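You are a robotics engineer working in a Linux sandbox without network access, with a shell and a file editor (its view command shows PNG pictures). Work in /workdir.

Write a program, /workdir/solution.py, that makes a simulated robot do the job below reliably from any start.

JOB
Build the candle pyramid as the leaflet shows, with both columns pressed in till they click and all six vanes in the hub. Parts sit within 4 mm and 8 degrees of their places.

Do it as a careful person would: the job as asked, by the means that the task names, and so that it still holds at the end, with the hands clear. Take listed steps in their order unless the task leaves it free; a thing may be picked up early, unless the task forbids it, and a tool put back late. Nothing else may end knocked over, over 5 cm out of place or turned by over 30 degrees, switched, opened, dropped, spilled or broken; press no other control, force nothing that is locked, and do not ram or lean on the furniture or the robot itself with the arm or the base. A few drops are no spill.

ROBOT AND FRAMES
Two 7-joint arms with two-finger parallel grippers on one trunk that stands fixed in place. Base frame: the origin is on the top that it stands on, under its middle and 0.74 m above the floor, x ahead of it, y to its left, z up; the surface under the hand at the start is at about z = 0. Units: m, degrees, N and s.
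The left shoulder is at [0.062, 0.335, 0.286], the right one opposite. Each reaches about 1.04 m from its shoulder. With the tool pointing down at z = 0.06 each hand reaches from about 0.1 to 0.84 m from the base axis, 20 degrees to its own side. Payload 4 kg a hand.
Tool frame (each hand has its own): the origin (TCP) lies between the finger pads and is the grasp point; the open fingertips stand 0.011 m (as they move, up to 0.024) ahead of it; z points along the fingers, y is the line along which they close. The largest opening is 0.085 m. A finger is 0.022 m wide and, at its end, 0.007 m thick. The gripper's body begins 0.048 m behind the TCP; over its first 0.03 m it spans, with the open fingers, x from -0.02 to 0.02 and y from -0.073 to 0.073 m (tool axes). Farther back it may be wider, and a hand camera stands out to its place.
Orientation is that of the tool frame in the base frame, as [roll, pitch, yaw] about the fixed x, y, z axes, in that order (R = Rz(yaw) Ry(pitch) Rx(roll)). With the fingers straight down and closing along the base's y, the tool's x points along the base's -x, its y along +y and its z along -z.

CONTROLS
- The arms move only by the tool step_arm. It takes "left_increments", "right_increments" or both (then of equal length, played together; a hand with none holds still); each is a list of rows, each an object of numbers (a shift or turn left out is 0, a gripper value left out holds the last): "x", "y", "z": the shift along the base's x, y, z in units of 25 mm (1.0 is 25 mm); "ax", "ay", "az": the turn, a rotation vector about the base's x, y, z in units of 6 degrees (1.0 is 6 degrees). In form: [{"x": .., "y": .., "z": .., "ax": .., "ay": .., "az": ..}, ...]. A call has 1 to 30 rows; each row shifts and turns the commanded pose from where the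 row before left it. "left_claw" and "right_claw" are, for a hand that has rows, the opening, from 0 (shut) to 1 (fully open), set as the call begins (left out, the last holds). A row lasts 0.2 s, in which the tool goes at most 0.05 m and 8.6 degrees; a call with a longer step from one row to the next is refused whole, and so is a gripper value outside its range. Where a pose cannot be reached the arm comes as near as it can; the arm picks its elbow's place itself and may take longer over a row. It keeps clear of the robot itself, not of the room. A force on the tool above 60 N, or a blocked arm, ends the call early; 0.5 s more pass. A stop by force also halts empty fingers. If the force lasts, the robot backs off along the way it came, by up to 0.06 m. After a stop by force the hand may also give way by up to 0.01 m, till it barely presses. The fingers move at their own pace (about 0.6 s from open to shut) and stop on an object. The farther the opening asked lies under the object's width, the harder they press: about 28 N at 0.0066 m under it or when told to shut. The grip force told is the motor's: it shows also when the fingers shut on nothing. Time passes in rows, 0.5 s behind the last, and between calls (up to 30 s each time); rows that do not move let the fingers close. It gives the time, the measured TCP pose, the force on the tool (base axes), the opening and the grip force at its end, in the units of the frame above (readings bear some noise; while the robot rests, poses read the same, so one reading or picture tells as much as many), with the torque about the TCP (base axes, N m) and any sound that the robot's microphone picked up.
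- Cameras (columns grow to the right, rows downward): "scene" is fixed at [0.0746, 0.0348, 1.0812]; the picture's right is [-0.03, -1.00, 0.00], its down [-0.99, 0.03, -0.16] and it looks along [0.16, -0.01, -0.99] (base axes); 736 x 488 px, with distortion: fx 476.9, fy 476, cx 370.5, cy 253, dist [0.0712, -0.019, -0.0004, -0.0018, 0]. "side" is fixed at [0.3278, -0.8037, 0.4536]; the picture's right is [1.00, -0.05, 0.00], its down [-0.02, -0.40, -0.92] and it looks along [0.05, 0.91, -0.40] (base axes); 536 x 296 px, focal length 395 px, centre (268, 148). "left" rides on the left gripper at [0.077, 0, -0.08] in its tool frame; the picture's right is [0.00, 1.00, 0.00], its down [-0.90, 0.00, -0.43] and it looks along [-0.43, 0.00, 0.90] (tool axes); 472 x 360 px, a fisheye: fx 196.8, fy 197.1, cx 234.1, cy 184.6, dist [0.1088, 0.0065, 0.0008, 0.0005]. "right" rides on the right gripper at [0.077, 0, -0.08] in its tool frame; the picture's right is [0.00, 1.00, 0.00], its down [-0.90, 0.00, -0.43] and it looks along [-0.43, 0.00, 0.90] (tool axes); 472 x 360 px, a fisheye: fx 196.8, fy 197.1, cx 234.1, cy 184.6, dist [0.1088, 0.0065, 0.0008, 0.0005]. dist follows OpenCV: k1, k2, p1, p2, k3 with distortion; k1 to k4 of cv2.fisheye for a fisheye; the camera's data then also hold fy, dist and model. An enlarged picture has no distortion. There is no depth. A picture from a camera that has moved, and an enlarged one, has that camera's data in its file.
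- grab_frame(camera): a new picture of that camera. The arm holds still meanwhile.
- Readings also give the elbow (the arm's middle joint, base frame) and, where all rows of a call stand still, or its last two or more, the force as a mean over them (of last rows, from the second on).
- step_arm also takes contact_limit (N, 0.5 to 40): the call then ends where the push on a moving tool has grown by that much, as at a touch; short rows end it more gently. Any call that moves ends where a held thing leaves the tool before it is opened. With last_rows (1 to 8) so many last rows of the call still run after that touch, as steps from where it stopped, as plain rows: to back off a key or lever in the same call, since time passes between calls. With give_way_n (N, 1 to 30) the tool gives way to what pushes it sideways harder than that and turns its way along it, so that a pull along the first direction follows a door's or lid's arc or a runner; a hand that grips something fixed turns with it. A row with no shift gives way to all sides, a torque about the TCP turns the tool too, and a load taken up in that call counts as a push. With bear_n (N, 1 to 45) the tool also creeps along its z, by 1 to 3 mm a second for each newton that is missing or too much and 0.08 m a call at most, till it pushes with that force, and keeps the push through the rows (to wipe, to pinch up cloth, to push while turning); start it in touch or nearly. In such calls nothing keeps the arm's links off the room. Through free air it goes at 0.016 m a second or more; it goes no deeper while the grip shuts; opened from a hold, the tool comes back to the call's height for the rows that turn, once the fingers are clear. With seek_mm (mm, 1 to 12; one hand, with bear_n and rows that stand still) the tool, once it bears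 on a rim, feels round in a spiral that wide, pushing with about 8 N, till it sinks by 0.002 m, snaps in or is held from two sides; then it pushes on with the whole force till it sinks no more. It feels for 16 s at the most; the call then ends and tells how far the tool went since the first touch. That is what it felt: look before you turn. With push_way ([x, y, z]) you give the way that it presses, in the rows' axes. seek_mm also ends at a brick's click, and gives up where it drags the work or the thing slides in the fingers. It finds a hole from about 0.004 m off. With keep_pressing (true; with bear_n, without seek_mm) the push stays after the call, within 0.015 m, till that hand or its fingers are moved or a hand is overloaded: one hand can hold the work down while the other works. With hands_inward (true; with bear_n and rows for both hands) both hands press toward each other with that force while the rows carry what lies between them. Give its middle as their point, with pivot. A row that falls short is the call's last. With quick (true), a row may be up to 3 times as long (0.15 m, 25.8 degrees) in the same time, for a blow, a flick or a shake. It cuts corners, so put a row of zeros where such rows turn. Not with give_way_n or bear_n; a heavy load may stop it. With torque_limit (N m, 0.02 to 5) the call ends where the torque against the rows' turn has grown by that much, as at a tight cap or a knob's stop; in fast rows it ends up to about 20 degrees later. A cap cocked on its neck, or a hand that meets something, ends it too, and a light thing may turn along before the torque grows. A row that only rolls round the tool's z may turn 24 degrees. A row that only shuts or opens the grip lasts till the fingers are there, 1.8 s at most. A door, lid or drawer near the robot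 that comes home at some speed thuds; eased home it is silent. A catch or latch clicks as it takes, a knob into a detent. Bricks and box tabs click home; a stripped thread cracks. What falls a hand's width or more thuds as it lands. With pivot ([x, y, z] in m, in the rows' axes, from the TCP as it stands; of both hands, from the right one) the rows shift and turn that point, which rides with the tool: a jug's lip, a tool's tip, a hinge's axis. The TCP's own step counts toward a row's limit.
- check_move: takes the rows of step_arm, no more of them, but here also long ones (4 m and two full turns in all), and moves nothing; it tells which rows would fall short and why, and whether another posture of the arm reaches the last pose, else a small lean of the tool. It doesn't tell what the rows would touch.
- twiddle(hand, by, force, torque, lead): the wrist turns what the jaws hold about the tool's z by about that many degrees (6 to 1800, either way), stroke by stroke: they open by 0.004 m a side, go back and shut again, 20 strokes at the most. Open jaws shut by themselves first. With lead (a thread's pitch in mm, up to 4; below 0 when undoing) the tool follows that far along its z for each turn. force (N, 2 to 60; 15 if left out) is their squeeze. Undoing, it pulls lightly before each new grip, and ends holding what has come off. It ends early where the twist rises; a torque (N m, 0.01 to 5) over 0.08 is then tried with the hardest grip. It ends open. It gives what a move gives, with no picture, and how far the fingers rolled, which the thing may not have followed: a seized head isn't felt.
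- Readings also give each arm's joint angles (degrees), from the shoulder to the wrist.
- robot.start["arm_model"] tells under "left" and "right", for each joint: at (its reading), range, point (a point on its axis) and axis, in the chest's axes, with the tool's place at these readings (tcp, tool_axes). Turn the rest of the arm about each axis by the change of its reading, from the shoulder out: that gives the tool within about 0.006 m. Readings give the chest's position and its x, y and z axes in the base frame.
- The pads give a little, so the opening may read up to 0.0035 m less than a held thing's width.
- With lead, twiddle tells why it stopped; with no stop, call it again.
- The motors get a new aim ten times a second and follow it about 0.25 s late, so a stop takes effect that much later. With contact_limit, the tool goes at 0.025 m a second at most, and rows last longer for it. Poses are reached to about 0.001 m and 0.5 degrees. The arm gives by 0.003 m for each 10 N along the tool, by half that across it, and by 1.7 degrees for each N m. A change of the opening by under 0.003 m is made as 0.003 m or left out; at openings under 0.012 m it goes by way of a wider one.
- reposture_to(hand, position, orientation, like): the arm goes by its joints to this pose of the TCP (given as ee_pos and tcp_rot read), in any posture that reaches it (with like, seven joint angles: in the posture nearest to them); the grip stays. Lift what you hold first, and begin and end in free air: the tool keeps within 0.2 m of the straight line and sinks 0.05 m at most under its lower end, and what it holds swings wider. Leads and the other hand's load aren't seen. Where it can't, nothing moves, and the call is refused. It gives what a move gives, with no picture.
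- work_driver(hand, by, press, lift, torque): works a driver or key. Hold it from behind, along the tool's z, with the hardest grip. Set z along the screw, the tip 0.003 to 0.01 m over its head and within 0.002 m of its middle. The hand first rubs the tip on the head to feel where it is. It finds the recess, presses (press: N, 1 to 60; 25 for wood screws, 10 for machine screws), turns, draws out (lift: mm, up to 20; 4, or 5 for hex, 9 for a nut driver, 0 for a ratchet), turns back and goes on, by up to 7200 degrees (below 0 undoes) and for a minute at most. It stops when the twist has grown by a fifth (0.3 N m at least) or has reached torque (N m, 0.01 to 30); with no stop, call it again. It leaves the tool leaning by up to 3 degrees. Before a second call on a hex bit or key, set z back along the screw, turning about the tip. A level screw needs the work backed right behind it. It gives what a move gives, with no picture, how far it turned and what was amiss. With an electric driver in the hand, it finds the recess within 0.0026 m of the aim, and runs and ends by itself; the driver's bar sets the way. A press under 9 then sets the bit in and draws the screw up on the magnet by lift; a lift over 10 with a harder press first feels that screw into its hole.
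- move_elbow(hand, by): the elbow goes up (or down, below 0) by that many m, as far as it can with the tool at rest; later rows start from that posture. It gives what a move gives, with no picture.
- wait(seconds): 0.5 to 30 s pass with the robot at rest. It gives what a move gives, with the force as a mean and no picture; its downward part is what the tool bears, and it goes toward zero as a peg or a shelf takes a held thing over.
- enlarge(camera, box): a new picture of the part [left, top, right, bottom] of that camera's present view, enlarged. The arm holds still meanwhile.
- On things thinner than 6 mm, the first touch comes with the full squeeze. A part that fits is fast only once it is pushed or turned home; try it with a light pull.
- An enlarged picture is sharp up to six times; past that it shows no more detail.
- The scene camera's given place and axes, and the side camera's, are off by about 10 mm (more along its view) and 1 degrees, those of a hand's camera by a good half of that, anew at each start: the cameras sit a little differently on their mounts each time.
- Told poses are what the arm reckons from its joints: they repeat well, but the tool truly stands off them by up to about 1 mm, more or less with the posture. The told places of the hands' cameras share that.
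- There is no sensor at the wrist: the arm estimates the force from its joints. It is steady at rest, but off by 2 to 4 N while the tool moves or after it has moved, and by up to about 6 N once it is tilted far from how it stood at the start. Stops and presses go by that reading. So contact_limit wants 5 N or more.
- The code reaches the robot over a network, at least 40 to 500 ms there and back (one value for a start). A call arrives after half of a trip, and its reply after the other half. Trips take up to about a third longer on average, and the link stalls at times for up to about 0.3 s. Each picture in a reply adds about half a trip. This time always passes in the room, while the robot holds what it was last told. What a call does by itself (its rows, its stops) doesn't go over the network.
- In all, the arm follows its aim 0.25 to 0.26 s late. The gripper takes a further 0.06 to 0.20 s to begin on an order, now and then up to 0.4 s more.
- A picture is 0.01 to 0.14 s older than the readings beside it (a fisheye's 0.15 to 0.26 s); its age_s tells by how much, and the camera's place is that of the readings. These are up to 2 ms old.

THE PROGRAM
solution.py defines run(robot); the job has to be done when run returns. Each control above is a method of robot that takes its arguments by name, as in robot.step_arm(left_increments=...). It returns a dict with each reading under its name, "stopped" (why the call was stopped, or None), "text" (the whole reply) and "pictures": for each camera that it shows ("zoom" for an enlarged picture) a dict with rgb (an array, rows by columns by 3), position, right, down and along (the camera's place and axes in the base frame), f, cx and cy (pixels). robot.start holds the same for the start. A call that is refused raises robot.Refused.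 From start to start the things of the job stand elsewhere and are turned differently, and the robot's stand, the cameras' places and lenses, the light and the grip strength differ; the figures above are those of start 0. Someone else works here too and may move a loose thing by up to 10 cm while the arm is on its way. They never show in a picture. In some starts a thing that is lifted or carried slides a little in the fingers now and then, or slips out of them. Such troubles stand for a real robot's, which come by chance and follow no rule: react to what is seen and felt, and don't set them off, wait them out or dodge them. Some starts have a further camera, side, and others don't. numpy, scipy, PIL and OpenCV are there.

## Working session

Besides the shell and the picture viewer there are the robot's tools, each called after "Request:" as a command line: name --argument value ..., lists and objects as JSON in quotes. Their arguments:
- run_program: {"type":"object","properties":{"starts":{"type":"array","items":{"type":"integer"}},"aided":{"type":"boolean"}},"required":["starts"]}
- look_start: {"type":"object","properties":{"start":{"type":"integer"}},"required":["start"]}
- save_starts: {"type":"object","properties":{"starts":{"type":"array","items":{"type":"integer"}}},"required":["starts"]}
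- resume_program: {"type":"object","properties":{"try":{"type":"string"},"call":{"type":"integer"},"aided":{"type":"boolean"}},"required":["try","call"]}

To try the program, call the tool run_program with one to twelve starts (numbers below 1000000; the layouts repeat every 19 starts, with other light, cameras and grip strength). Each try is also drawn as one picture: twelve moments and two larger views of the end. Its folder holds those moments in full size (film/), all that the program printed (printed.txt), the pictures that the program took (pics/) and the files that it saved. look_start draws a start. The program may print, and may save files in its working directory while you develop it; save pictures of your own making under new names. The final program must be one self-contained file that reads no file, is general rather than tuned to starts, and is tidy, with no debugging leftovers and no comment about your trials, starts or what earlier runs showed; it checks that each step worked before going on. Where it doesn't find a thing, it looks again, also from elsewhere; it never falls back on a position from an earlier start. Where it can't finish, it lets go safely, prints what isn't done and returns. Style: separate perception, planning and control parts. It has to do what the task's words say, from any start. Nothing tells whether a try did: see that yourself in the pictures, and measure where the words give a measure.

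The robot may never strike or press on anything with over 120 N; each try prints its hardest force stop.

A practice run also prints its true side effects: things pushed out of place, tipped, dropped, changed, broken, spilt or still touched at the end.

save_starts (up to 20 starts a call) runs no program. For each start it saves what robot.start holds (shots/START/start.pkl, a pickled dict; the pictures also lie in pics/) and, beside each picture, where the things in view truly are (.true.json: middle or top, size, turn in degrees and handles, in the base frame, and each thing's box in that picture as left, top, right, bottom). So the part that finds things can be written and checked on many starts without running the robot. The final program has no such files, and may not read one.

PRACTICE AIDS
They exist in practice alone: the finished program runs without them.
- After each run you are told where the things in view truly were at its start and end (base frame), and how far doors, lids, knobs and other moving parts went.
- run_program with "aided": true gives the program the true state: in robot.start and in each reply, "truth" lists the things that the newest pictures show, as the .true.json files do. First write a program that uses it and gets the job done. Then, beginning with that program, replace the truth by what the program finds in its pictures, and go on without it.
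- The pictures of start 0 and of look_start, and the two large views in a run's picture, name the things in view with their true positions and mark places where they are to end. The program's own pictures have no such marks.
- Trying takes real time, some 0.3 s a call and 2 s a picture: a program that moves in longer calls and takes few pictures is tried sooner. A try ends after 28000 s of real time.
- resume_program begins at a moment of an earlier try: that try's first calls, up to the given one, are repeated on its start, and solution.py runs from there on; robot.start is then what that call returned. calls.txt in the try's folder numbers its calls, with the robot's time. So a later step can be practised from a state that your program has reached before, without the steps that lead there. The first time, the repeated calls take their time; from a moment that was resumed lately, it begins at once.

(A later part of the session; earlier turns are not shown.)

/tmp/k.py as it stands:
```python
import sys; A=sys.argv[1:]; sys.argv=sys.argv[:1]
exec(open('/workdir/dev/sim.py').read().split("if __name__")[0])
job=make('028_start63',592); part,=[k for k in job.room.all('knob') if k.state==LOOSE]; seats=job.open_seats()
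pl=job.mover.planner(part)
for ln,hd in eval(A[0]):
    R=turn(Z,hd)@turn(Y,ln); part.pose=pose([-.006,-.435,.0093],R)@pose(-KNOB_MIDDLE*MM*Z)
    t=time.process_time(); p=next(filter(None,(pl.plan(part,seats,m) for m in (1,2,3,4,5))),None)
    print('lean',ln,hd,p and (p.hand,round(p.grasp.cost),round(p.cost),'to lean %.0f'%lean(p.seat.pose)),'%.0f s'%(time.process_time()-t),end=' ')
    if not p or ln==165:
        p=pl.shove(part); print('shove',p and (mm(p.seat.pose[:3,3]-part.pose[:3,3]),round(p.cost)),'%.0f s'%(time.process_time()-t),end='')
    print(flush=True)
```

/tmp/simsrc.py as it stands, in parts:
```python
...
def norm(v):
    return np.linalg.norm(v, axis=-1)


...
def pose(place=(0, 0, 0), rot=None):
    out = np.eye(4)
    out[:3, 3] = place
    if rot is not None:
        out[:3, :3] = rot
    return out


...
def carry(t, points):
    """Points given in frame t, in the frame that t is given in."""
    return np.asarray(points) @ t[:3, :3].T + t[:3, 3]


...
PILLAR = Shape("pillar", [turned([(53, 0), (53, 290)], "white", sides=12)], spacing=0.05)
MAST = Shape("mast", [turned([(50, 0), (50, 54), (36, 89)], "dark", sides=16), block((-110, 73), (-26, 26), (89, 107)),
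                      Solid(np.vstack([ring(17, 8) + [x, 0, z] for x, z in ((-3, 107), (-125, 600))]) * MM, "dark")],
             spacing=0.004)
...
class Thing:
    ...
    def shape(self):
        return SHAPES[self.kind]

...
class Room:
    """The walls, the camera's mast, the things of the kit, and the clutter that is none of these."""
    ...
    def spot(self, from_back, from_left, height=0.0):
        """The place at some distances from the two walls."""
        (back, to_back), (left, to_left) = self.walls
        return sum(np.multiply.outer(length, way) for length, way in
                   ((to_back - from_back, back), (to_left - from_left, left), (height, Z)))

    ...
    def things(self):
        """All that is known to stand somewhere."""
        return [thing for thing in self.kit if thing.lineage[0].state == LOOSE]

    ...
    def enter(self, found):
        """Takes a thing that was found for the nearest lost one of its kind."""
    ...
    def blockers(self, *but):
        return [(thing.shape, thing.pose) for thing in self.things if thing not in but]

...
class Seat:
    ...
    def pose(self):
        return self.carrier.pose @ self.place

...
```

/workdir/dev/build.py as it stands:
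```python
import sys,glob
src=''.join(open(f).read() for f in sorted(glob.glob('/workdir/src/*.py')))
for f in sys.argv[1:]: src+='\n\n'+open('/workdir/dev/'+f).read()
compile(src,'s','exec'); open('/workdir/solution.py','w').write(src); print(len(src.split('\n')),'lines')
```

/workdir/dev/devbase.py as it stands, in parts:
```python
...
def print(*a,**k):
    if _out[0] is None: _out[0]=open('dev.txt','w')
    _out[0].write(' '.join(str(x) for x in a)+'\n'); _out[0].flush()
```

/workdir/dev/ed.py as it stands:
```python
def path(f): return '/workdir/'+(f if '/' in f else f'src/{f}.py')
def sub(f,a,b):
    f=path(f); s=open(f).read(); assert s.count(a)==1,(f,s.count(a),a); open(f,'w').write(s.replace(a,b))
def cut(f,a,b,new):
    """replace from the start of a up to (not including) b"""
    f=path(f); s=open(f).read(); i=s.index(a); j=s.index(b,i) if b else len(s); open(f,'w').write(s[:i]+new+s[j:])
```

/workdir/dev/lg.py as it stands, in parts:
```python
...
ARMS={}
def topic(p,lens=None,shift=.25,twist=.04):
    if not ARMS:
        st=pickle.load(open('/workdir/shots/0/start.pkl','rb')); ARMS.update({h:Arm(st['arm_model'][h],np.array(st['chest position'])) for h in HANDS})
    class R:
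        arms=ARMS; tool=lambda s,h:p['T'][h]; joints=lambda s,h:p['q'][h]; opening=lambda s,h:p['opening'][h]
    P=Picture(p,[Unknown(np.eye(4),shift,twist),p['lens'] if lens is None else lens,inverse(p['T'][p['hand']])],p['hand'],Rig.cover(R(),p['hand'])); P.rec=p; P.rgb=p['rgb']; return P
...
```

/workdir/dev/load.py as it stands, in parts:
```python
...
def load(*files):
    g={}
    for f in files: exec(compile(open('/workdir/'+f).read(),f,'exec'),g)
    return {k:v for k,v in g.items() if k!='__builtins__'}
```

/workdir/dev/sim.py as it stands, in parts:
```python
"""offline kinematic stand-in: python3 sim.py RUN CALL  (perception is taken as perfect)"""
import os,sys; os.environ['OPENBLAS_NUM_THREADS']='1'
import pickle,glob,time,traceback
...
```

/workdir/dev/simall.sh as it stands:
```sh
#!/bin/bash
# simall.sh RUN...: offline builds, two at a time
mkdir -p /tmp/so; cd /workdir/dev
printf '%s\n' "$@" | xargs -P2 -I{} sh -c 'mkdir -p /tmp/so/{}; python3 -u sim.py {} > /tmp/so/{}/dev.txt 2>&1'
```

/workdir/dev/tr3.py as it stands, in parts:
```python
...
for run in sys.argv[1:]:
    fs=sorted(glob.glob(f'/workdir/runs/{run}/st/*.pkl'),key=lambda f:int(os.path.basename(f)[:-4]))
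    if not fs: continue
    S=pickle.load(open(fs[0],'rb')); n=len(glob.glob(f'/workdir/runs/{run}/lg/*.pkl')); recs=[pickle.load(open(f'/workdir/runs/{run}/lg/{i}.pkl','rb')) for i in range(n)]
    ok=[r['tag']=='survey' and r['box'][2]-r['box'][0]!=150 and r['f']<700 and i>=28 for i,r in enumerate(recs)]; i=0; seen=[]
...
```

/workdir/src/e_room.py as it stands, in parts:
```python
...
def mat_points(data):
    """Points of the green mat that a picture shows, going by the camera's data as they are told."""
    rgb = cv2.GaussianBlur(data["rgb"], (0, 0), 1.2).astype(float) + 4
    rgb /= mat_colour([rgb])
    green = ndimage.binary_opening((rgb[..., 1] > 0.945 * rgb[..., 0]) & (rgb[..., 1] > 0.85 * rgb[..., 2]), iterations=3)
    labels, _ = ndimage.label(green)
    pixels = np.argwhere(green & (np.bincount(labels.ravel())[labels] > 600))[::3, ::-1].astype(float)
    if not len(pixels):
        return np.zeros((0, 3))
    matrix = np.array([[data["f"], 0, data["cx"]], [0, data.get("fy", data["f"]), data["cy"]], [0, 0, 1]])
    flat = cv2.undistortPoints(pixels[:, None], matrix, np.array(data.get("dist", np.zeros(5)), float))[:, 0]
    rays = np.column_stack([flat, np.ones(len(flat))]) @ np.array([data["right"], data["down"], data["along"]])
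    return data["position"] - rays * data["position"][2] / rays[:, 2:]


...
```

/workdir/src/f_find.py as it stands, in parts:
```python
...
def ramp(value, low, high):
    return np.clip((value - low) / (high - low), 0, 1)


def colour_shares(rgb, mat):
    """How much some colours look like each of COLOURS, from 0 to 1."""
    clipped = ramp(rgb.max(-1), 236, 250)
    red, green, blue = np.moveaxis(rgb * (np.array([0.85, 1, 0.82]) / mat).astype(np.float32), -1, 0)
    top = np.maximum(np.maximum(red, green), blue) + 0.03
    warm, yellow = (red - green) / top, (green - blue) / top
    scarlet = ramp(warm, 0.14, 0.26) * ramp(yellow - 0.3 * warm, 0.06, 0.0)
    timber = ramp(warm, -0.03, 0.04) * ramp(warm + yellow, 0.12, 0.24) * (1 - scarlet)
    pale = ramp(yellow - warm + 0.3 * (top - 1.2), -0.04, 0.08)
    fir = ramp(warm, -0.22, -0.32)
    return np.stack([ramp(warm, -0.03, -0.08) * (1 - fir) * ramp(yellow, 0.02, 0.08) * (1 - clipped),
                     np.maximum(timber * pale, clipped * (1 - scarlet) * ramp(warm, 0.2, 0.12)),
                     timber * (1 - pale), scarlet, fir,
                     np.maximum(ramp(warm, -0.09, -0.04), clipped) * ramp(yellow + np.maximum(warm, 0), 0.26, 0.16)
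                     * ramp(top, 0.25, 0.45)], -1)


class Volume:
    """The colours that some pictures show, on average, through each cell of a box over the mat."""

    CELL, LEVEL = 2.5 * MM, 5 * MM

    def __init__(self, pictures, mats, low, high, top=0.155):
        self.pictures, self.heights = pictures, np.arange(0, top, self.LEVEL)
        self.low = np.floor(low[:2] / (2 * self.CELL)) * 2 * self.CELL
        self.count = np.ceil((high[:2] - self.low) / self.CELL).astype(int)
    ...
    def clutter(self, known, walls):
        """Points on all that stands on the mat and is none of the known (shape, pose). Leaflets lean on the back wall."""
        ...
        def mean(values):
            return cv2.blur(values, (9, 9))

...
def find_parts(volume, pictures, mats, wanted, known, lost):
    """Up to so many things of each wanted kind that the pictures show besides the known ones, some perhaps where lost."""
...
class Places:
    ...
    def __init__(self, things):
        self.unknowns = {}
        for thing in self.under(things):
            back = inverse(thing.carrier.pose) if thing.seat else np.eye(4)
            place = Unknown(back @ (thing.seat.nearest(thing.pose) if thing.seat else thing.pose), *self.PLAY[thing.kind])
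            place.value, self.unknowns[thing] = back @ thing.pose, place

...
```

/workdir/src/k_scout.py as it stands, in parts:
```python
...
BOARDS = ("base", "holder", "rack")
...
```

View /workdir/view/a.png

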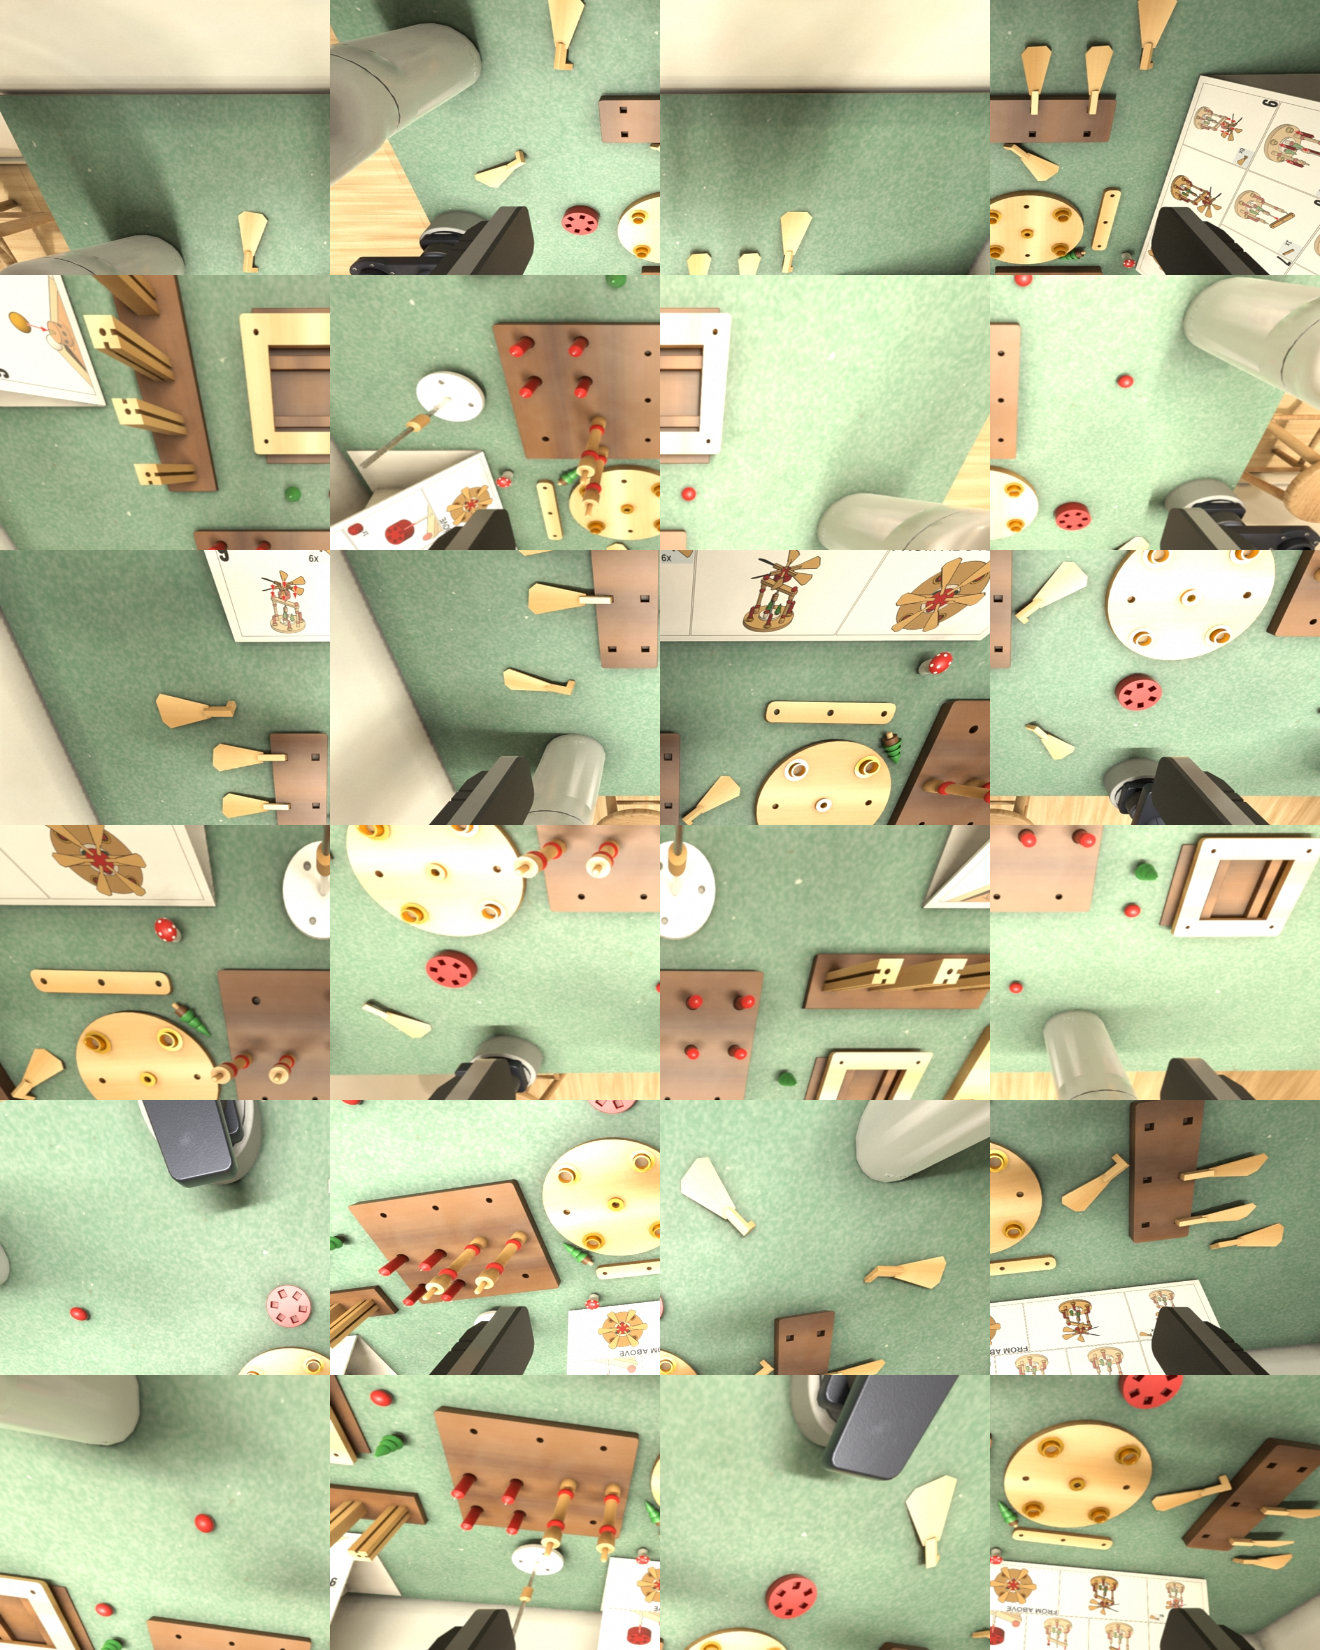

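```bash
cd /workdir/dev; grep -n "colour_shares" ../src/*.py; sed -n 175,330p ../src/f_find.py; ls -d ../runs/02[5-9]_start*/lg
```

```text
../src/f_find.py:15:def colour_shares(rgb, mat):
../src/f_find.py:43:            shares = colour_shares(picture.smooth / np.float32(Picture.GRAIN), mats[picture.hand])
../src/f_find.py:206:            looks = colour_shares(picture.sample(inside[None])[0], mats[picture.hand])
def template(shape, rest):
    """Points just inside and just outside a part's outline from above, with their colours and weights."""
    eye = carry(inverse(rest), 0.6 * Z)
    index, kinds = shape.candidates(eye)
    index = index[kinds == OUTLINE]
    index = index[::max(1, len(index) // 300)]
    index = index[~shape.hides(eye, shape.points[index], -0.04 * MM)]
    points, outward = carry(rest, shape.points[index]), unit(shape.outward[index] @ rest[:3, :3].T * [1, 1, 0])
    depth = np.clip(0.07 * shape.radius, 2.5 * MM, 6 * MM)
    inner, outer, owners = points - depth * outward, points + 1.5 * depth * outward, shape.owner[index]
    keep = np.flatnonzero(~shape.hides(eye, carry(inverse(rest), outer * [1, 1, 0]), 0.5 * MM))
    keep = keep[::max(1, len(keep) // 36)]
    middles = carry(rest, [solid.middle for solid in shape.solids])
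    inner = np.vstack([inner[keep], middles])
    outer = np.vstack([outer[keep], outer[keep[np.arange(len(middles)) % len(keep)]]])
    names = [shape.solids[k].colour for k in [*owners[keep], *range(len(middles))]]
    usable = np.array([name in COLOURS for name in names]) & (inner[:, 2] < 0.15)
    colours = np.array([COLOURS.index(name) for name in itertools.compress(names, usable)])
    weights = 1 / np.sqrt(np.bincount(colours)[colours])
    return inner[usable], outer[usable], colours, weights / weights.sum()


def colour_support(sightings, mats):
    """How much the pictures show a shape's own colours just inside its outline."""
    shares = []
    for sighting in (s for s in sightings if len(s.points)):
        picture, shape = sighting.picture, sighting.shape
        names = [shape.solids[k].colour for k in shape.owner[sighting.index]]
        use = (sighting.kinds == OUTLINE) & np.isin(names, COLOURS)
        if use.any():
            inside = sighting.pixels[use] - sighting.normals[use] * max(2.0, 1.3 * MM * picture.focal / sighting.depth)
            looks = colour_shares(picture.sample(inside[None])[0], mats[picture.hand])
            looks[:, 1:3] = np.maximum(looks[:, 1:3], 0.7 * looks[:, 2:0:-1])
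            shares.append(looks[np.arange(use.sum()), [COLOURS.index(n) for n in itertools.compress(names, use)]])
    return float(np.concatenate(shares).mean()) if shares else 0.0


def best_spin(kind, guess, pictures, blockers):
    """A round part's pose, turned about its axis to where the pictures show its holes."""
    def agreement(angle):
        sightings = [Sighting(picture, SHAPES[kind], [guess @ spin(angle)], blockers) for picture in pictures]
        return sum(s.agreement(np.zeros((1, 2)))[0] * len(s.points) for s in sightings if s.trace() >= 12)
    return guess @ spin(max(np.arange(0, HOLE_PERIODS[kind], 4.0 if kind == "base" else 6.0), key=agreement))


def best_shift(sightings, thing, reach):
    """The shift of a thing, of up to reach along each axis, at which all pictures agree best with its edges."""
    steps = [np.arange(-(length // 0.002), length // 0.002 + 1) * 0.002 for length in reach]
    shifts, middle = np.stack(np.meshgrid(*steps), -1).reshape(-1, 3), thing.middle
    shifts = shifts[shifts[:, 2] >= min(0.0, -thing.corners[:, 2].min() - 2.5 * MM)]
    scores = sum(s.agreement(s.picture.project(middle + shifts) - s.picture.project(middle)) * len(s.points)
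                 for s in sightings)
    return shifts[scores.argmax()]


def floats(shape, where, others):
    """Whether a thing touches neither the mat nor any of some other (shape, pose)."""
    points = carry(where, shape.skin[::max(1, len(shape.skin) // 200)])
    return carry(where, shape.corners)[:, 2].min() > 3 * MM and not any(
        other.holds(carry(inverse(at), points), 3 * MM).any() for other, at in others
        if norm(carry(at, other.middle) - points[0]) < other.radius + 2 * shape.radius)


def examine(kind, guess, pictures, mats, blockers=(), reach=(7, 7, 9), twist=(8, 8, 10), spun=False):
    """Fits a part to pictures from afar, from a guess that is off by up to reach in mm and by about the twist.

    Its score tells how well edges and colours bear it out.
    """
    shape, middle = SHAPES[kind], carry(guess, SHAPES[kind].middle)
    sightings = [Sighting(picture, shape, [guess], blockers) for picture in pictures
                 if picture.shows(picture.project(middle), -shape.radius * picture.focal)]
    sightings = sorted((s for s in sightings if s.trace() >= 12), key=lambda s: -len(s.points))[:6]
    if not sightings:
        return Thing(kind, guess)
    guess = shifted(guess, best_shift(sightings, Thing(kind, guess), np.array(reach) * MM))
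    pictures = [sighting.picture for sighting in sightings]
    place = Unknown(guess @ pose(shape.middle), np.array(reach) / 2, twist)
    sightings = [Sighting(picture, shape, [place, pose(-shape.middle)], blockers) for picture in pictures]
    support = fit(sightings, [place], rounds=(6, 4.5, 3.5, 2.5))
    found = place.value @ pose(-shape.middle)
    if kind in HOLE_PERIODS and not spun and support > 0.25:
        return examine(kind, best_spin(kind, found, pictures[:3], blockers), pictures, mats, blockers, reach, twist, True)
    score = support * min(1.0, 0.2 + colour_support(sightings, mats))
    return Thing(kind, found, score * (1 - 0.2 * floats(shape, found, blockers)))


def levelled(thing):
    """The pose of a thing stood upright on the mat, if it nearly is so; else None."""
    lift = thing.middle[2] - thing.shape.middle[2]
    if thing.kind != "vane" and lean(thing.pose) < (25 if thing.kind == "knob" else 9) and lift < 2.5 * MM:
        rot = turn_onto(thing.pose[:3, 2], Z) @ thing.pose[:3, :3]
        return pose((thing.middle - rot @ thing.shape.middle) * [1, 1, 0], rot)
    return None


def polish(thing, pictures, mats, blockers):
    """Tries a vane the other way up and turned guesses for what fits poorly; what nearly stands on the mat is stood up."""
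    chance = np.random.default_rng(0)
    if thing.kind == "vane":
        flipped = examine("vane", thing.pose @ pose(0.0096 * Z, turn(X, 180)), pictures, mats, blockers)
        thing = max(thing, flipped, key=lambda t: t.score + 0.03 * t.pose[2, 2])
    for _ in range(10):
        if thing.score < 0.68:
            about = thing.pose @ pose(thing.shape.middle)
            step = np.concatenate([np.zeros(3), chance.normal(0, min(0.25, 0.007 / thing.shape.radius), 3)])
            guess = nudged(about, step) @ pose(-thing.shape.middle)
            thing = max(thing, examine(thing.kind, guess, pictures, mats, blockers), key=lambda t: t.score)
    guess = levelled(thing)
    if guess is not None and not any(shape.holds(carry(inverse(at), guess[None, :3, 3]), MM) for shape, at in blockers):
        standing = examine(thing.kind, guess, pictures, mats, blockers, (4, 4, 0.2), (0.1, 0.1, 5))
        if standing.score > 0.6 * thing.score:
            return replace(standing, score=max(standing.score, thing.score))
    lowest = thing.corners[:, 2].min()
    return replace(thing, pose=shifted(thing.pose, -lowest * Z)) if abs(lowest) < 2.5 * MM else thing


def hole_evidence(sighting, middle, ways):
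    """For each way that a knob's hole may point from its ball's middle, how much a picture speaks for or against it.

    A hole that faces the camera is a dark disc in a flat ring; seen from the side, the ring cuts a bit off the ball.
    """
    def colours(offsets):
        return np.moveaxis(sighting.picture.sample(sighting.picture.project(middle + offsets * MM)), -1, 0)

    sights = unit(sighting.picture.camera[:3, 3] - middle - KNOB_MIDDLE * MM * ways)
    facing, across = (ways * sights).sum(1), unit(np.cross(ways, sights))
    spokes = np.einsum("sk,knd->nsd", ring(1, 8)[:, :2], [across, np.cross(ways, across)])
    inner, outer = (colours(KNOB_MIDDLE * ways[:, None] + radius * spokes)[0] for radius in (1.9, 4.6))
    darker = np.sort(1 - (inner + 5) / (outer + 5), 1)[:, 1:4].mean(1)
    cut = KNOB_RADIUS - KNOB_MIDDLE * np.sqrt(1 - facing ** 2) - 5.5 * np.abs(facing)
    limbs = unit(np.cross(sights, across)[:, None] + np.array([[-0.2], [0], [0.2]]) * across[:, None])
    within, beyond = (ramp((red - green) / (red + green + 20), 0, 0.15).mean(1) for red, green, _ in
                      (colours((KNOB_RADIUS - depth)[:, None, None] * limbs) for depth in (cut + 0.8, cut / 2)))
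    evidence = (2 * ramp(facing, 0.1, 0.3) * np.maximum(darker - 0.15, -0.2)
                + ramp(cut, 0.6, 1.4) * (np.abs(facing) < 0.5) * (within - beyond - 0.55))
    return evidence * sighting.unblocked(middle + KNOB_MIDDLE * MM * ways)


def knob_pose(knob, pictures, blockers):
    """A knob's pose from close pictures taken all round it; it stands upright unless they show its hole elsewhere."""
    def fit_ball(way, reach):
        place = Unknown(pose(middle, turn_onto(-Z, way)), 2, 4)
        sightings = [Sighting(picture, knob.shape, [place, pose(-KNOB_MIDDLE * MM * Z)], blockers) for picture in pictures]
        fit(sightings, [place, *(picture.wobble for picture in pictures)], reach)
        return place.value, [sighting for sighting in sightings if sighting.support > SEEN]

    ways, middle = unit(np.random.default_rng(0).normal(size=(6000, 3))), knob.middle
    ball, sightings = fit_ball(-Z, 0.004)
    for _ in range(2):
        middle = ball[:3, 3]
        evidence = sum(hole_evidence(sighting, middle, ways) for sighting in sightings) - 0.12 * ways[:, 2]
        ball, sightings = fit_ball(ways[evidence.argmax()], 0.0)
    if lean(ball) < 33:
        return pose(ball[:3, 3] - min(ball[2, 3], KNOB_MIDDLE * MM) * Z)
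    return ball @ pose(-KNOB_MIDDLE * MM * Z)

../runs/027_start38/lg
../runs/027_start40/lg
../runs/027_start41/lg
../runs/027_start42/lg
../runs/027_start43/lg
../runs/027_start44/lg
../runs/028_start45/lg
../runs/028_start57/lg
../runs/028_start63/lg
../runs/028_start65/lg
../runs/028_start73/lg
../runs/028_start74/lg
../runs/029_start67/lg
../runs/029_start68/lg
../runs/029_start70/lg
../runs/029_start71/lg
../runs/029_start72/lg
../runs/029_start75/lg
```

```bash
cd /workdir/dev; cat > /tmp/c3.py <<'EOF'
import os; os.environ['OPENBLAS_NUM_THREADS']='1'
from show import *
import inspect,re
G=Volume.__init__.__globals__
src=open('/workdir/src/f_find.py').read(); i=src.index('def colour_shares'); fn=src[i:src.index('class Volume')]
for run in sys.argv[1:]:
    fs=sorted(glob.glob(f'/workdir/runs/{run}/st/*.pkl'),key=lambda f:int(os.path.basename(f)[:-4])); S=pickle.load(open(fs[0],'rb'))
    pics=[]
    for i in range(28):
        p=pickle.load(open(f'/workdir/runs/{run}/lg/{i}.pkl','rb')); p['rgb']=cv2.imdecode(p['rgb'],1); pics.append(topic(p,S['lenses'][p['hand']]))
    print(run,'clipped g %.3f r %.3f'%(np.mean([(p.rec['rgb'][...,1]>243).mean() for p in pics]),np.mean([(p.rec['rgb'][...,0]>243).mean() for p in pics])))
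    for name,f in (('old',fn),('new',fn.replace('rgb.max(-1)','rgb[..., 0]'))):
        exec(f,G)
        room=Room(S['walls'])
        for t,(p,sc,st,c) in zip(room.kit,S['kit']):
            if t.kind in BOARDS: t.pose,t.score,t.state=p,sc,st
        V=Volume(pics,S['mats'],room.spot(0.79, 1.25), room.spot(-0.03, -0.04))
        wanted = collections.Counter(thing.kind for thing in room.lost)
        for fd in find_parts(V,pics,S['mats'],wanted,room.things,room.lost): room.enter(fd)
        feet=[(MAST, np.eye(4)), *((PILLAR, pose(arm.shoulder * [1, 1, 0])) for arm in ARMS.values())]
        cl=V.clutter(room.blockers()+feet,room.walls)
        far=max(min(norm(t.middle-carry(p,t.shape.middle)) for u,(p,*_) in zip(room.kit,S['kit']) if u.kind==t.kind and p is not None) for t in room.things)
        print('  ',name,len(cl),'lost',[t.kind for t in room.lost],'far %.1f'%(far*1e3),' '.join('%s%.0f'%(t.kind[:2],100*t.score) for t in room.things[3:]),flush=True)
EOF
(PYTHONPATH=.:$PYTHONPATH python3 /tmp/c3.py 029_start70 027_start38 027_start40 027_start41 027_start42 027_start43 027_start44 028_start45 028_start57 > /tmp/c3a.txt 2>&1 &
PYTHONPATH=.:$PYTHONPATH python3 /tmp/c3.py 028_start63 028_start65 028_start73 028_start74 029_start67 029_start68 029_start71 029_start72 029_start75 > /tmp/c3b.txt 2>&1; wait); cat /tmp/c3a.txt /tmp/c3b.txt
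```

```text
029_start70 clipped g 0.206 r 0.192
   old 25750 lost [] far 1.7 tu85 hu78 ba77 co81 co77 va93 va87 va87 va85 va84 va81 ca92 ca91 ca89 ca88 tr72 tr63 to82 kn85 kn82
   new 20069 lost [] far 1.7 tu85 hu78 ba77 co81 co77 va93 va87 va85 va85 va84 va81 ca92 ca91 ca89 ca88 tr72 tr63 to82 kn85 kn82
027_start38 clipped g 0.031 r 0.064
   old 20405 lost [] far 1.0 tu92 hu92 ba62 co77 co75 va90 va83 va83 va82 va76 va76 ca94 ca90 ca90 ca85 tr69 tr69 to72 kn85 kn82
   new 20404 lost [] far 1.0 tu92 hu92 ba62 co77 co75 va90 va83 va83 va82 va76 va76 ca94 ca90 ca90 ca85 tr69 tr69 to72 kn85 kn82
027_start40 clipped g 0.052 r 0.079
   old 18884 lost [] far 0.4 tu90 hu94 ba92 co79 co76 va89 va88 va88 va87 va86 va84 ca97 ca96 ca95 ca95 tr67 tr63 to88 kn99 kn86
   new 18881 lost [] far 0.4 tu90 hu94 ba92 co79 co76 va89 va88 va88 va87 va86 va84 ca97 ca96 ca95 ca95 tr67 tr63 to88 kn99 kn86
027_start41 clipped g 0.080 r 0.115
   old 18932 lost [] far 1.5 tu90 hu97 ba94 co82 co78 va91 va91 va89 va85 va83 va67 ca96 ca95 ca93 ca92 tr71 tr63 to84 kn89 kn86
   new 18932 lost [] far 1.5 tu90 hu97 ba94 co81 co78 va91 va91 va89 va85 va83 va66 ca96 ca95 ca93 ca92 tr71 tr63 to84 kn89 kn86
027_start42 clipped g 0.048 r 0.105
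   old 18421 lost [] far 1.0 tu91 hu89 ba91 co85 co76 va97 va90 va90 va89 va81 va78 ca95 ca95 ca90 ca90 tr68 tr64 to80 kn90 kn81
   new 18421 lost [] far 1.0 tu91 hu89 ba91 co85 co76 va97 va90 va90 va89 va81 va78 ca95 ca95 ca90 ca90 tr68 tr64 to80 kn90 kn81
027_start43 clipped g 0.115 r 0.133
   old 19894 lost [] far 0.6 tu94 hu96 ba85 co83 co82 va93 va93 va92 va91 va89 va88 ca98 ca97 ca97 ca95 tr70 tr67 to89 kn89 kn88
   new 19877 lost [] far 0.6 tu94 hu96 ba84 co83 co82 va93 va93 va92 va91 va89 va88 ca98 ca97 ca97 ca95 tr70 tr67 to89 kn89 kn88
027_start44 clipped g 0.066 r 0.110
   old 21194 lost [] far 1.1 tu93 hu84 ba93 co77 co72 va90 va90 va89 va89 va86 va83 ca98 ca96 ca92 ca91 tr84 tr66 to75 kn82 kn73
   new 21193 lost [] far 1.1 tu93 hu84 ba93 co77 co72 va90 va90 va89 va89 va86 va82 ca98 ca96 ca92 ca91 tr84 tr66 to75 kn82 kn73
028_start45 clipped g 0.023 r 0.050
   old 20781 lost [] far 1.2 tu93 hu88 ba84 co76 co70 va84 va83 va83 va74 va74 va73 ca84 ca84 ca84 ca83 tr63 tr63 to78 kn80 kn79
   new 20781 lost [] far 1.2 tu93 hu88 ba84 co76 co70 va84 va83 va83 va74 va74 va73 ca84 ca84 ca84 ca83 tr63 tr63 to78 kn80 kn79
028_start57 clipped g 0.019 r 0.027
   old 19734 lost [] far 1.0 tu89 hu83 ba75 co80 co79 va89 va84 va84 va82 va81 va80 ca93 ca91 ca91 ca90 tr70 tr67 to77 kn77 kn77
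   new 19743 lost [] far 1.0 tu89 hu83 ba75 co80 co79 va89 va84 va83 va82 va81 va80 ca93 ca91 ca91 ca90 tr70 tr67 to77 kn77 kn77
028_start63 clipped g 0.107 r 0.162
   old 21549 lost [] far 0.6 tu96 hu88 ba97 co81 co81 va92 va91 va91 va88 va88 va87 ca97 ca96 ca93 ca92 tr85 tr70 to86 kn90 kn85
   new 21337 lost [] far 0.6 tu96 hu88 ba97 co81 co81 va92 va91 va91 va88 va88 va87 ca97 ca96 ca93 ca92 tr85 tr70 to86 kn90 kn85
028_start65 clipped g 0.067 r 0.118
   old 20555 lost [] far 3.4 tu86 hu83 ba73 co76 co69 va94 va89 va82 va82 va76 va67 ca93 ca90 ca89 ca87 tr69 tr67 to70 kn91 kn76
   new 20555 lost [] far 3.4 tu86 hu83 ba73 co76 co69 va94 va89 va82 va82 va76 va67 ca93 ca90 ca89 ca87 tr69 tr67 to70 kn91 kn76
028_start73 clipped g 0.049 r 0.106
   old 21199 lost ['vane'] far 0.6 tu88 hu94 ba94 co85 co84 va94 va91 va89 va88 va81 ca98 ca98 ca97 ca97 tr79 tr76 to85 kn91 kn91
   new 21199 lost ['vane'] far 0.6 tu88 hu94 ba94 co85 co84 va94 va91 va89 va88 va80 ca98 ca98 ca97 ca97 tr79 tr76 to86 kn91 kn91
028_start74 clipped g 0.051 r 0.065
   old 21031 lost [] far 1.1 tu90 hu94 ba63 co80 co80 va90 va86 va85 va85 va85 va77 ca95 ca92 ca92 ca87 tr62 tr59 to88 kn86 kn67
   new 21031 lost [] far 1.1 tu90 hu94 ba58 co80 co80 va90 va86 va85 va84 va78 va77 ca95 ca92 ca92 ca87 tr62 tr59 to88 kn86 kn67
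029_start67 clipped g 0.044 r 0.047
   old 20917 lost [] far 0.9 tu96 hu85 ba69 co82 co76 va91 va91 va82 va69 va69 va69 ca97 ca96 ca96 ca94 tr73 tr73 to92 kn88 kn83
   new 20922 lost [] far 0.9 tu96 hu85 ba77 co82 co76 va91 va91 va82 va69 va68 va65 ca97 ca96 ca96 ca94 tr73 tr73 to92 kn88 kn83
029_start68 clipped g 0.072 r 0.124
   old 20918 lost [] far 1.1 tu85 hu85 ba87 co81 co80 va88 va88 va85 va84 va82 va81 ca94 ca92 ca92 ca87 tr64 tr64 to71 kn90 kn79
   new 20908 lost [] far 1.1 tu85 hu85 ba87 co81 co80 va88 va88 va85 va84 va82 va81 ca94 ca92 ca92 ca87 tr64 tr64 to71 kn90 kn79
029_start71 clipped g 0.098 r 0.093
   old 21258 lost [] far 1.0 tu80 hu88 ba77 co82 co80 va94 va92 va91 va87 va86 va83 ca97 ca96 ca95 ca94 tr69 tr68 to91 kn92 kn79
   new 20825 lost [] far 1.0 tu80 hu88 ba74 co82 co80 va94 va92 va91 va87 va75 va75 ca97 ca96 ca95 ca94 tr69 tr68 to91 kn92 kn79
029_start72 clipped g 0.040 r 0.063
   old 20523 lost [] far 0.8 tu93 hu92 ba73 co78 co73 va95 va93 va91 va85 va84 va75 ca96 ca94 ca94 ca93 tr70 tr62 to80 kn93 kn78
   new 20523 lost [] far 0.8 tu93 hu92 ba73 co78 co73 va95 va93 va91 va85 va84 va74 ca96 ca94 ca94 ca93 tr70 tr62 to80 kn93 kn78
029_start75 clipped g 0.098 r 0.140
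   old 24569 lost [] far 1.3 tu92 hu91 ba91 co82 co76 va92 va90 va89 va84 va83 va83 ca94 ca91 ca88 ca84 tr68 tr63 to84 kn89 kn87
   new 20580 lost [] far 1.3 tu92 hu91 ba91 co82 co76 va92 va90 va89 va84 va83 va83 ca94 ca91 ca88 ca84 tr68 tr63 to84 kn89 kn87
```

```bash
cd /workdir/dev; cat > /tmp/e.py <<'EOF'
from ed import *
sub('f_find','ramp(rgb.max(-1), 236, 250)','ramp(rgb[..., 0], 236, 250)')
EOF
PYTHONPATH=.:$PYTHONPATH python3 /tmp/e.py
sed -i "s#^pl=job.mover.planner(part)#job.room.clutter=np.load('/tmp/cl_028_start63.npy'); pl=job.mover.planner(part)#" /tmp/k.py
(python3 /tmp/k.py "[(165,170),(90,0),(90,90),(130,90),(180,0)]" > /tmp/k1.txt 2>&1 & python3 /tmp/k.py "[(90,180),(90,270),(130,270),(130,0),(130,180),(0,0)]" > /tmp/k2.txt 2>&1; wait); cat /tmp/k1.txt /tmp/k2.txt
```

```text
lean 165 170 ('right', 69, 178, 'to lean 92') 28 s shove (array([ 31.8, -31.8,   0. ]), 135) 49 s
lean 90 0 ('right', 40, 148, 'to lean 92') 1 s 
lean 90 90 ('right', 40, 135, 'to lean 92') 1 s 
lean 130 90 ('right', 80, 194, 'to lean 140') 13 s 
lean 180 0 ('right', 85, 210, 'to lean 92') 5 s 
lean 90 180 ('right', 101, 220, 'to lean 26') 4 s 
lean 90 270 ('right', 78, 215, 'to lean 26') 1 s 
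lean 130 270 ('right', 8, 114, 'to lean 92') 21 s 
lean 130 0 ('right', 80, 210, 'to lean 140') 13 s 
lean 130 180 ('right', 8, 123, 'to lean 92') 1 s 
lean 0 0 ('right', 32, 122, 'to lean 0') 1 s 
```

```bash
cd /workdir/dev; timeout 560 ./simall.sh 028_start63 029_start70 029_start72 029_start75; for r in 028_start63 029_start70 029_start72 029_start75; do echo $r; grep -c PLAN /tmp/so/$r/dev.txt; grep "Setback\|END\|built\|Not fitted\|Error" /tmp/so/$r/dev.txt; done; cd ..; python3 dev/build.py; awk 'length>126' solution.py; python3 -m pyflakes solution.py 2>&1 | head; wc -l solution.py; ls dev/resume.txt
```

```text
028_start63
25
Setback: the toadstool can't be brought to its place as it is held.
The pyramid is built.
END t 1246 cpu 68
029_start70
24
The pyramid is built.
END t 1242 cpu 99
029_start72
25
The pyramid is built.
END t 1156 cpu 96
029_start75
27
Setback: the right hand found no way to the vane.
Setback: the right hand found no way to the vane.
Setback: the right hand found no way to the vane.
The pyramid is built.
END t 1212 cpu 111
3116 lines
python3.13: No module named pyflakes
3115 solution.py
ls: cannot access 'dev/resume.txt': No such file or directory
```

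```bash
cd /workdir; cat src/l_fitter.py
```

```text
# ======================================================================================================================
# Control 4: taking a part and fitting it
# ======================================================================================================================

class Fitter:
    """One hand's work with one part, as a plan has it. The grip is the part's pose in the tool's frame.

    A push is how far the arm aims past where the part stops it; it gives about 2.5 N for each millimetre.
    """

    GENTLE_PUSH, FIRM_PUSHES, HARD_PUSHES = 0.003, (0.004, 0.008), (0.008, 0.013, 0.018)
    TWISTING_PUSHES = (0.005, 0.005, 0.005, 0.006, 0.006, 0.007, 0.008, 0.01, 0.012, 0.014)
    SLIPS = [step for size in (1, -1, 2, -2)
             for step in (pose(0.004 * size * Z), pose(0.004 * size * X), pose(rot=turn(Y, 10 * size)))]
    SAGS = (0.012, 0.016, 0.02, 0.024)

    def __init__(self, scout, plan):
        self.rig, self.room, self.mover, self.scout = scout.rig, scout.room, scout.mover, scout
        self.plan, self.hand, self.part = plan, plan.hand, plan.part
        self.grip = self.routed_grip = plan.grip
        self.origin, self.watchers, self.places, self.clicks = None, [plan.hand], Places([]), self.rig.clicks

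    @property
    def tool(self):
        return self.rig.tool(self.hand)

    @property
    def holds(self):
        return abs(self.rig.opening(self.hand) - self.plan.grasp.width) < 0.0042

    @property
    def clicked(self):
        return self.rig.clicks > self.clicks

    def _follow(self):
        """Keeps the part's pose with the hand, as long as it is in the fingers."""
        self.room.move(self.part, self.tool @ self.grip)
        if not self.holds:
            raise Setback(f"the {self.part.kind} isn't in the fingers")
        self.mover.loads[self.hand] = carry(self.grip, thinned(self.part.shape.skin, 0.003))

    def _hover(self, opening, twist=0.0):
        """Hovers over the part in a posture that can twist it, and looks at it again; gives the path to it."""
        rig, hand, part, plan = self.rig, self.hand, self.part, self.plan
        path = pick_path(part, part.pose @ plan.tool)
        if not self.mover.go(hand, [path[0], *twist_path(part, plan.tool, twist)], opening):
            raise Setback(f"the {hand} hand found no way to the {part.kind}")
        rig.set_fingers(hand, opening)
        for _ in range(3):
            if not self.scout.confirm(hand, part):
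                if part.state == FITTED:
                    break
                self.room.lose(part)
                raise Setback(f"the {part.kind} isn't where it was")
            planned, path = path, pick_path(part, part.pose @ plan.tool)
            rig.settle(hand, path[0], within=2 * MM)
            if norm(planned[-1][:3, 3] - path[-1][:3, 3]) < 0.003:
                break
        return path

    def _approach(self, path):
        """Brings the fingers just short of a path's end."""
        rig, hand, part = self.rig, self.hand, self.part
        if all(rig.glide(hand, [path[2]], 0.005, contact_limit=limit) for limit in (9, 12)):
            rig.glide(hand, [path[0]], 0.01)
            if part.state == LOOSE:
                self.room.lose(part)
            raise Setback(f"the fingers met something on their way to the {part.kind}")

    def _grasp(self, twist=0.0):
        path = self._hover(self.plan.opening, twist)
        self._approach(path)
        self.rig.settle(self.hand, path[-1], 0.003, 0.8 * MM)
        self.rig.set_fingers(self.hand, 0)

    def twist(self, angle):
        """Turns a part that can spin in its seat."""
        rig, hand, part = self.rig, self.hand, self.part
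        self._grasp(angle)
        if self.holds:
            rig.glide(hand, [swung(rig.aims[hand], part.pose, angle)], 0.012)
            self.room.move(part, part.pose @ spin(angle))
        self._draw_off()

    def shove(self):
        """Pushes the part toward its spot with shut fingers. It may turn or roll, so it has to be sought again."""
        rig, hand, part = self.rig, self.hand, self.part
        way = self.plan.seat.pose[:3, 3] - part.pose[:3, 3]
        path = self._hover(self.plan.opening)
        rig.set_fingers(hand, 0)
        self._approach(path)
        rig.settle(hand, path[-1], 0.003)
        rig.glide(hand, [shifted(path[-1], way)], 0.004, contact_limit=10)
        self.room.move(part, self.tool @ self.grip)
        self.room.lose(part)
        back = shifted(self.tool, -0.005 * unit(way))
        rig.glide(hand, [back, shifted(back, path[0][:3, 3] - path[-1][:3, 3])], 0.008)

    def pick(self):
        self._grasp()
        if not self.holds:
            self.leave()
            raise Setback(f"the fingers missed the {self.part.kind}")
        self.part.state, self.part.unreached, self.origin = HELD, 0, self.tool @ self.grip
        self._follow()
        self.rig.glide(self.hand, [shifted(self.tool, 0.03 * Z)], 0.006)
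        self._follow()

    def _measure(self, stage, reach):
        """Measures how the part lies in the fingers and where its seat is; gives the supports as Scout.measure does."""
        self._follow()
        pads = pose((fingertip(self.plan.grasp.width) - 0.006) * Z)
        slip = Unknown(pads, (2, 0.3, 2), (3 if self.part.kind in SPINS else 1, 5, 1.5))
        chain = [self.tool, slip, inverse(pads) @ self.grip]
        slips = [*self.SLIPS, *(pose(-sag * self.tool[2, :3]) for sag in self.SAGS)]
        guesses = [self.plan.grip @ inverse(self.grip) @ pads, *(pads @ step for step in slips)]
        supports = self.scout.measure(self.part, chain, stage, self.places, self.watchers, reach, guesses)
        if supports[0] > SEEN:
            self.grip = slip.value @ inverse(pads) @ self.grip
        self._follow()
        if angle_between(self.grip[:3, 2], self.routed_grip[:3, 2]) > 18:
            raise Setback(f"the {self.part.kind} has turned in the fingers")
        return supports

    def _tool_at(self, stage, height):
        """The tool's pose when the part stands that high over its seat."""
        return stage.nearest(self.part.pose) @ pose(height * Z) @ inverse(self.grip)

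    def _lookout(self, stage):
        return lookout(self.part.kind, self._tool_at(stage, stage.depth + 0.07))

    def _height(self, stage):
        """How high the held part stands over its seat."""
        self._follow()
        return carry(inverse(stage.pose), self.part.pose[:3, 3])[2]

    def bring(self, seats):
        """Takes the held part over the best of some seats, and gives that seat; None if it can't be taken there."""
        hand, planner, self.routed_grip = self.hand, self.mover.planner(), self.grip
        landings = planner.ranked(hand, planner.landings(seats, self.grip, self.plan.grasp.release))
        for _, (seat, goal) in itertools.islice(landings, 0, 9, 2):
            path = seat_path(seat, goal, self.grip)
            if self.mover.go(hand, [lookout(self.part.kind, path[0]), path[0], path[-1]]):
                return seat
        return None

    def _watch(self, stage, used=()):
        hand = self.hand
        self.watchers = [hand, other_hand(hand)][:1 + self.scout.watch(hand, self.part, stage, used)]
        self.mover.claims[hand] = []

    def _line_up(self, stage, used):
        """Brings the part just over the mouth of its seat, by what both cameras see; whether they saw it well."""
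        rig, hand = self.rig, self.hand
        rig.settle(hand, self._tool_at(stage, stage.depth + 0.012), within=2 * MM)
        self._follow()
        self.mover.claims[hand] = [self._tool_at(stage, 0), self._lookout(stage)]
        self._watch(stage, used)
        for look, reach in enumerate((0.006, 0.002, 0.002, 0.002)):
            if min(self._measure(stage, reach)) < SEEN:
                return False
            goal = self._tool_at(stage, stage.depth + 0.003)
            miss = goal[:3, 3] - rig.aims[hand][:3, 3]
            rig.settle(hand, goal, 0.004, 1.5 * MM)
            if look and norm(miss[:2]) < 0.9 * MM:
                break
        return True

    def _enter(self, stage):
        """Dips the part into the mouth of its seat; where that fails, looks from elsewhere, and later tries beside it."""
        rig, hand, used, unseen = self.rig, self.hand, [], 0
        for aside in (*np.zeros((3, 3)), *ring(1.2 * MM, 5)[[0, 2, 4, 1, 3]]):
            if self._line_up(stage, used[:2]):
                over, under = (shifted(self._tool_at(stage, stage.depth + height), aside) for height in (0.002, -0.0035))
                rig.glide(hand, [over], 0.002)
                rig.press(hand, under)
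                if self._height(stage) < stage.depth - 1.5 * MM:
                    return
                rig.glide(hand, [shifted(over, 0.01 * Z)], 0.004)
            elif (unseen := unseen + 1) == 3:
                raise Setback(f"the {self.part.kind} and its seat weren't seen well")
            used.append(rig.camera(other_hand(hand))[:3, 3])
            if not stage.firm:
                self._look_down(stage)
        raise Setback(f"the {self.part.kind} didn't go in")

    def _look_down(self, stage):
        """Measures part and seat afresh from well above."""
        self.rig.settle(self.hand, self._lookout(stage), within=2 * MM)
        self.places = Places(stage.guides)
        if not any(self._measure(stage, reach)[2] > SEEN for reach in (0.012, 0.003)):
            raise Setback("the pyramid isn't where it was")

    def _sink(self, stage, push, twists=()):
        """Aims some way down from where the part stands, and twists it there; how high it is then over its seat."""
        goal = shifted(self.rig.aims[self.hand], -push * stage.pose[:3, 2])
        self.rig.press(self.hand, goal, *(swung(goal, stage.pose, angle) for angle in twists))
        return self._height(stage)

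    def _wring(self, seat):
        """Works a knob down its tight pin by twisting it to and fro under a light push; a hard one would jam it askew."""
        space, opening = self.mover.space(self.hand), self.rig.opening(self.hand)
        home = shifted(self.tool, -self._height(seat) * Z)
        twists = [angle for angle in (15, -15) if space.hand_gap(swung(home, seat.pose, angle), opening) > MM] + [0]
        for push in self.TWISTING_PUSHES:
            if self._sink(seat, min(push, self._height(seat) + 0.6 * push), twists) < 0.7 * MM:
                self._measure(seat, 0.002)
                if self._height(seat) < MM:
                    return

    def insert(self, seat):
        """Puts the part in, a little at a time so that it can't be forced, and presses it home."""
        self._follow()
        self._look_down(seat.stages[0])
        for stage in seat.stages:
            self._enter(stage)
            if self.part.kind == "knob":
                return self._wring(seat)
            while (height := self._height(stage)) > 0.002:
                if self._sink(stage, min(height, 0.004)) > height - 0.8 * MM:
                    break
        self._sink(seat, self.GENTLE_PUSH + min(self._height(seat), 0.002))
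        for push in self.HARD_PUSHES if self.plan.grasp is PIN_GRASP and self._height(seat) < 0.005 else ():
            if not self.clicked:
                self._sink(seat, push)

    def push_home(self):
        """Presses with shut fingers on a part that is in its seat but not home, harder each time."""
        rig, hand, part, seat = self.rig, self.hand, self.part, self.part.seat
        path = self._hover(0.0)
        self._approach(path)
        rig.settle(hand, backed(path[-1], 0.002), 0.003)
        home = (seat.nearest(part.pose) @ self.plan.tool)[2, 3]
        for push in self.HARD_PUSHES if part.kind in ("column", "knob", "hub") else self.FIRM_PUSHES:
            rig.press(hand, shifted(rig.aims[hand], -(min(self.tool[2, 3] - home, 0.003) + push) * Z))
            if self.clicked or (part.kind != "column" and self.tool[2, 3] < home + 0.3 * MM):
                break
        rig.glide(hand, [path[0]], 0.008)
        if self.clicked:
            self.room.move(part, seat.nearest(part.pose))
        self._watch(seat)

    def set_down(self, spot):
        """Lowers the part onto the mat."""
        self._follow()
        self._measure(spot, 0.008)
        self.rig.settle(self.hand, self._tool_at(spot, 0) @ pose(self.tool[2, :3] * 0.012), within=2 * MM)
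        self.rig.glide(self.hand, [shifted(self._tool_at(spot, 0), -MM * Z)], 0.002, contact_limit=8)

    def _draw_off(self, backward=0.0):
        """Opens the fingers and draws them back by some distance, and then up till they are clear of the part."""
        rig, hand = self.rig, self.hand
        rig.set_fingers(hand, max(self.plan.grasp.release, rig.opening(hand) + 0.004))
        back = backed(self.tool, backward)
        tips = carry(back, gripper_shape(rig.opening(hand)).corners)[:, 2].min()
        rig.glide(hand, [back, shifted(back, max(0.01, self.part.corners[:, 2].max() + 0.02 - tips) * Z)], 0.008)

    def let_go(self):
        self.mover.loads[self.hand], self.part.state = None, LOOSE if self.holds else LOST
        self._draw_off()

    def leave(self):
        """Lets go of the part outside a seat, where it may roll or topple, so that it has to be sought again."""
        part = self.part
        self.room.move(part, self.tool @ self.grip)
        self.room.lose(part)
        self.mover.loads[self.hand] = None
        self._draw_off(0.02 * (part.corners[:, 2].min() < 3 * MM))

    def check(self, seat):
        """Looks whether the part sits in its seat, books it there if it does, and gives its height over the seat.

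        A vane droops once it is let go.
        """
        part, place = self.part, Unknown(self.part.pose, 1.5, (3, 3, 4))
        droop = pose(rot=turn(Y, 5)) if part.kind == "vane" else np.eye(4)
        guesses = [seat.nearest(part.pose) @ off for off in (droop, pose(0.004 * Z))]
        support, *_ = self.scout.measure(part, [place], seat, Places(seat.guides), self.watchers, 0.004, guesses)
        height = seat.height_of(place.value)
        if support < SEEN or height is None:
            self.room.lose(part)
            raise Setback(f"the {part.kind} wasn't seen in its seat")
        self.room.move(part, place.value)
        seat.book(part)
        return height

    def _put_away(self):
        """Sets the part down on a clearing, in the best rest that it can be given, or else where it was, or else here."""
        kind, planner = self.part.kind, self.mover.planner()
        ranks = [[spot for rest in rank for site in planner.sites for spot in planner.spots(kind, rest, site)]
                 for rank in RANKED_RESTS[kind]]
        for spots in [*ranks, [Spot(kind, self.origin)]] * 2:
            self._follow()
            with contextlib.suppress(Setback):
                if spot := self.bring(spots):
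                    self.set_down(spot)
                    return
        self._follow()
        self.rig.glide(self.hand, [shifted(self.tool, -self.part.corners[:, 2].min() * Z)], 0.004, contact_limit=6)

    def back_out(self):
        """Frees the hand after a setback."""
        self.mover.claims[self.hand] = []
        if self.part.state == HELD:
            self.plan.grasp = replace(self.plan.grasp, width=max(self.rig.opening(self.hand), 0.006))
            with contextlib.suppress(Setback):
                self._put_away()
            self.leave()
```

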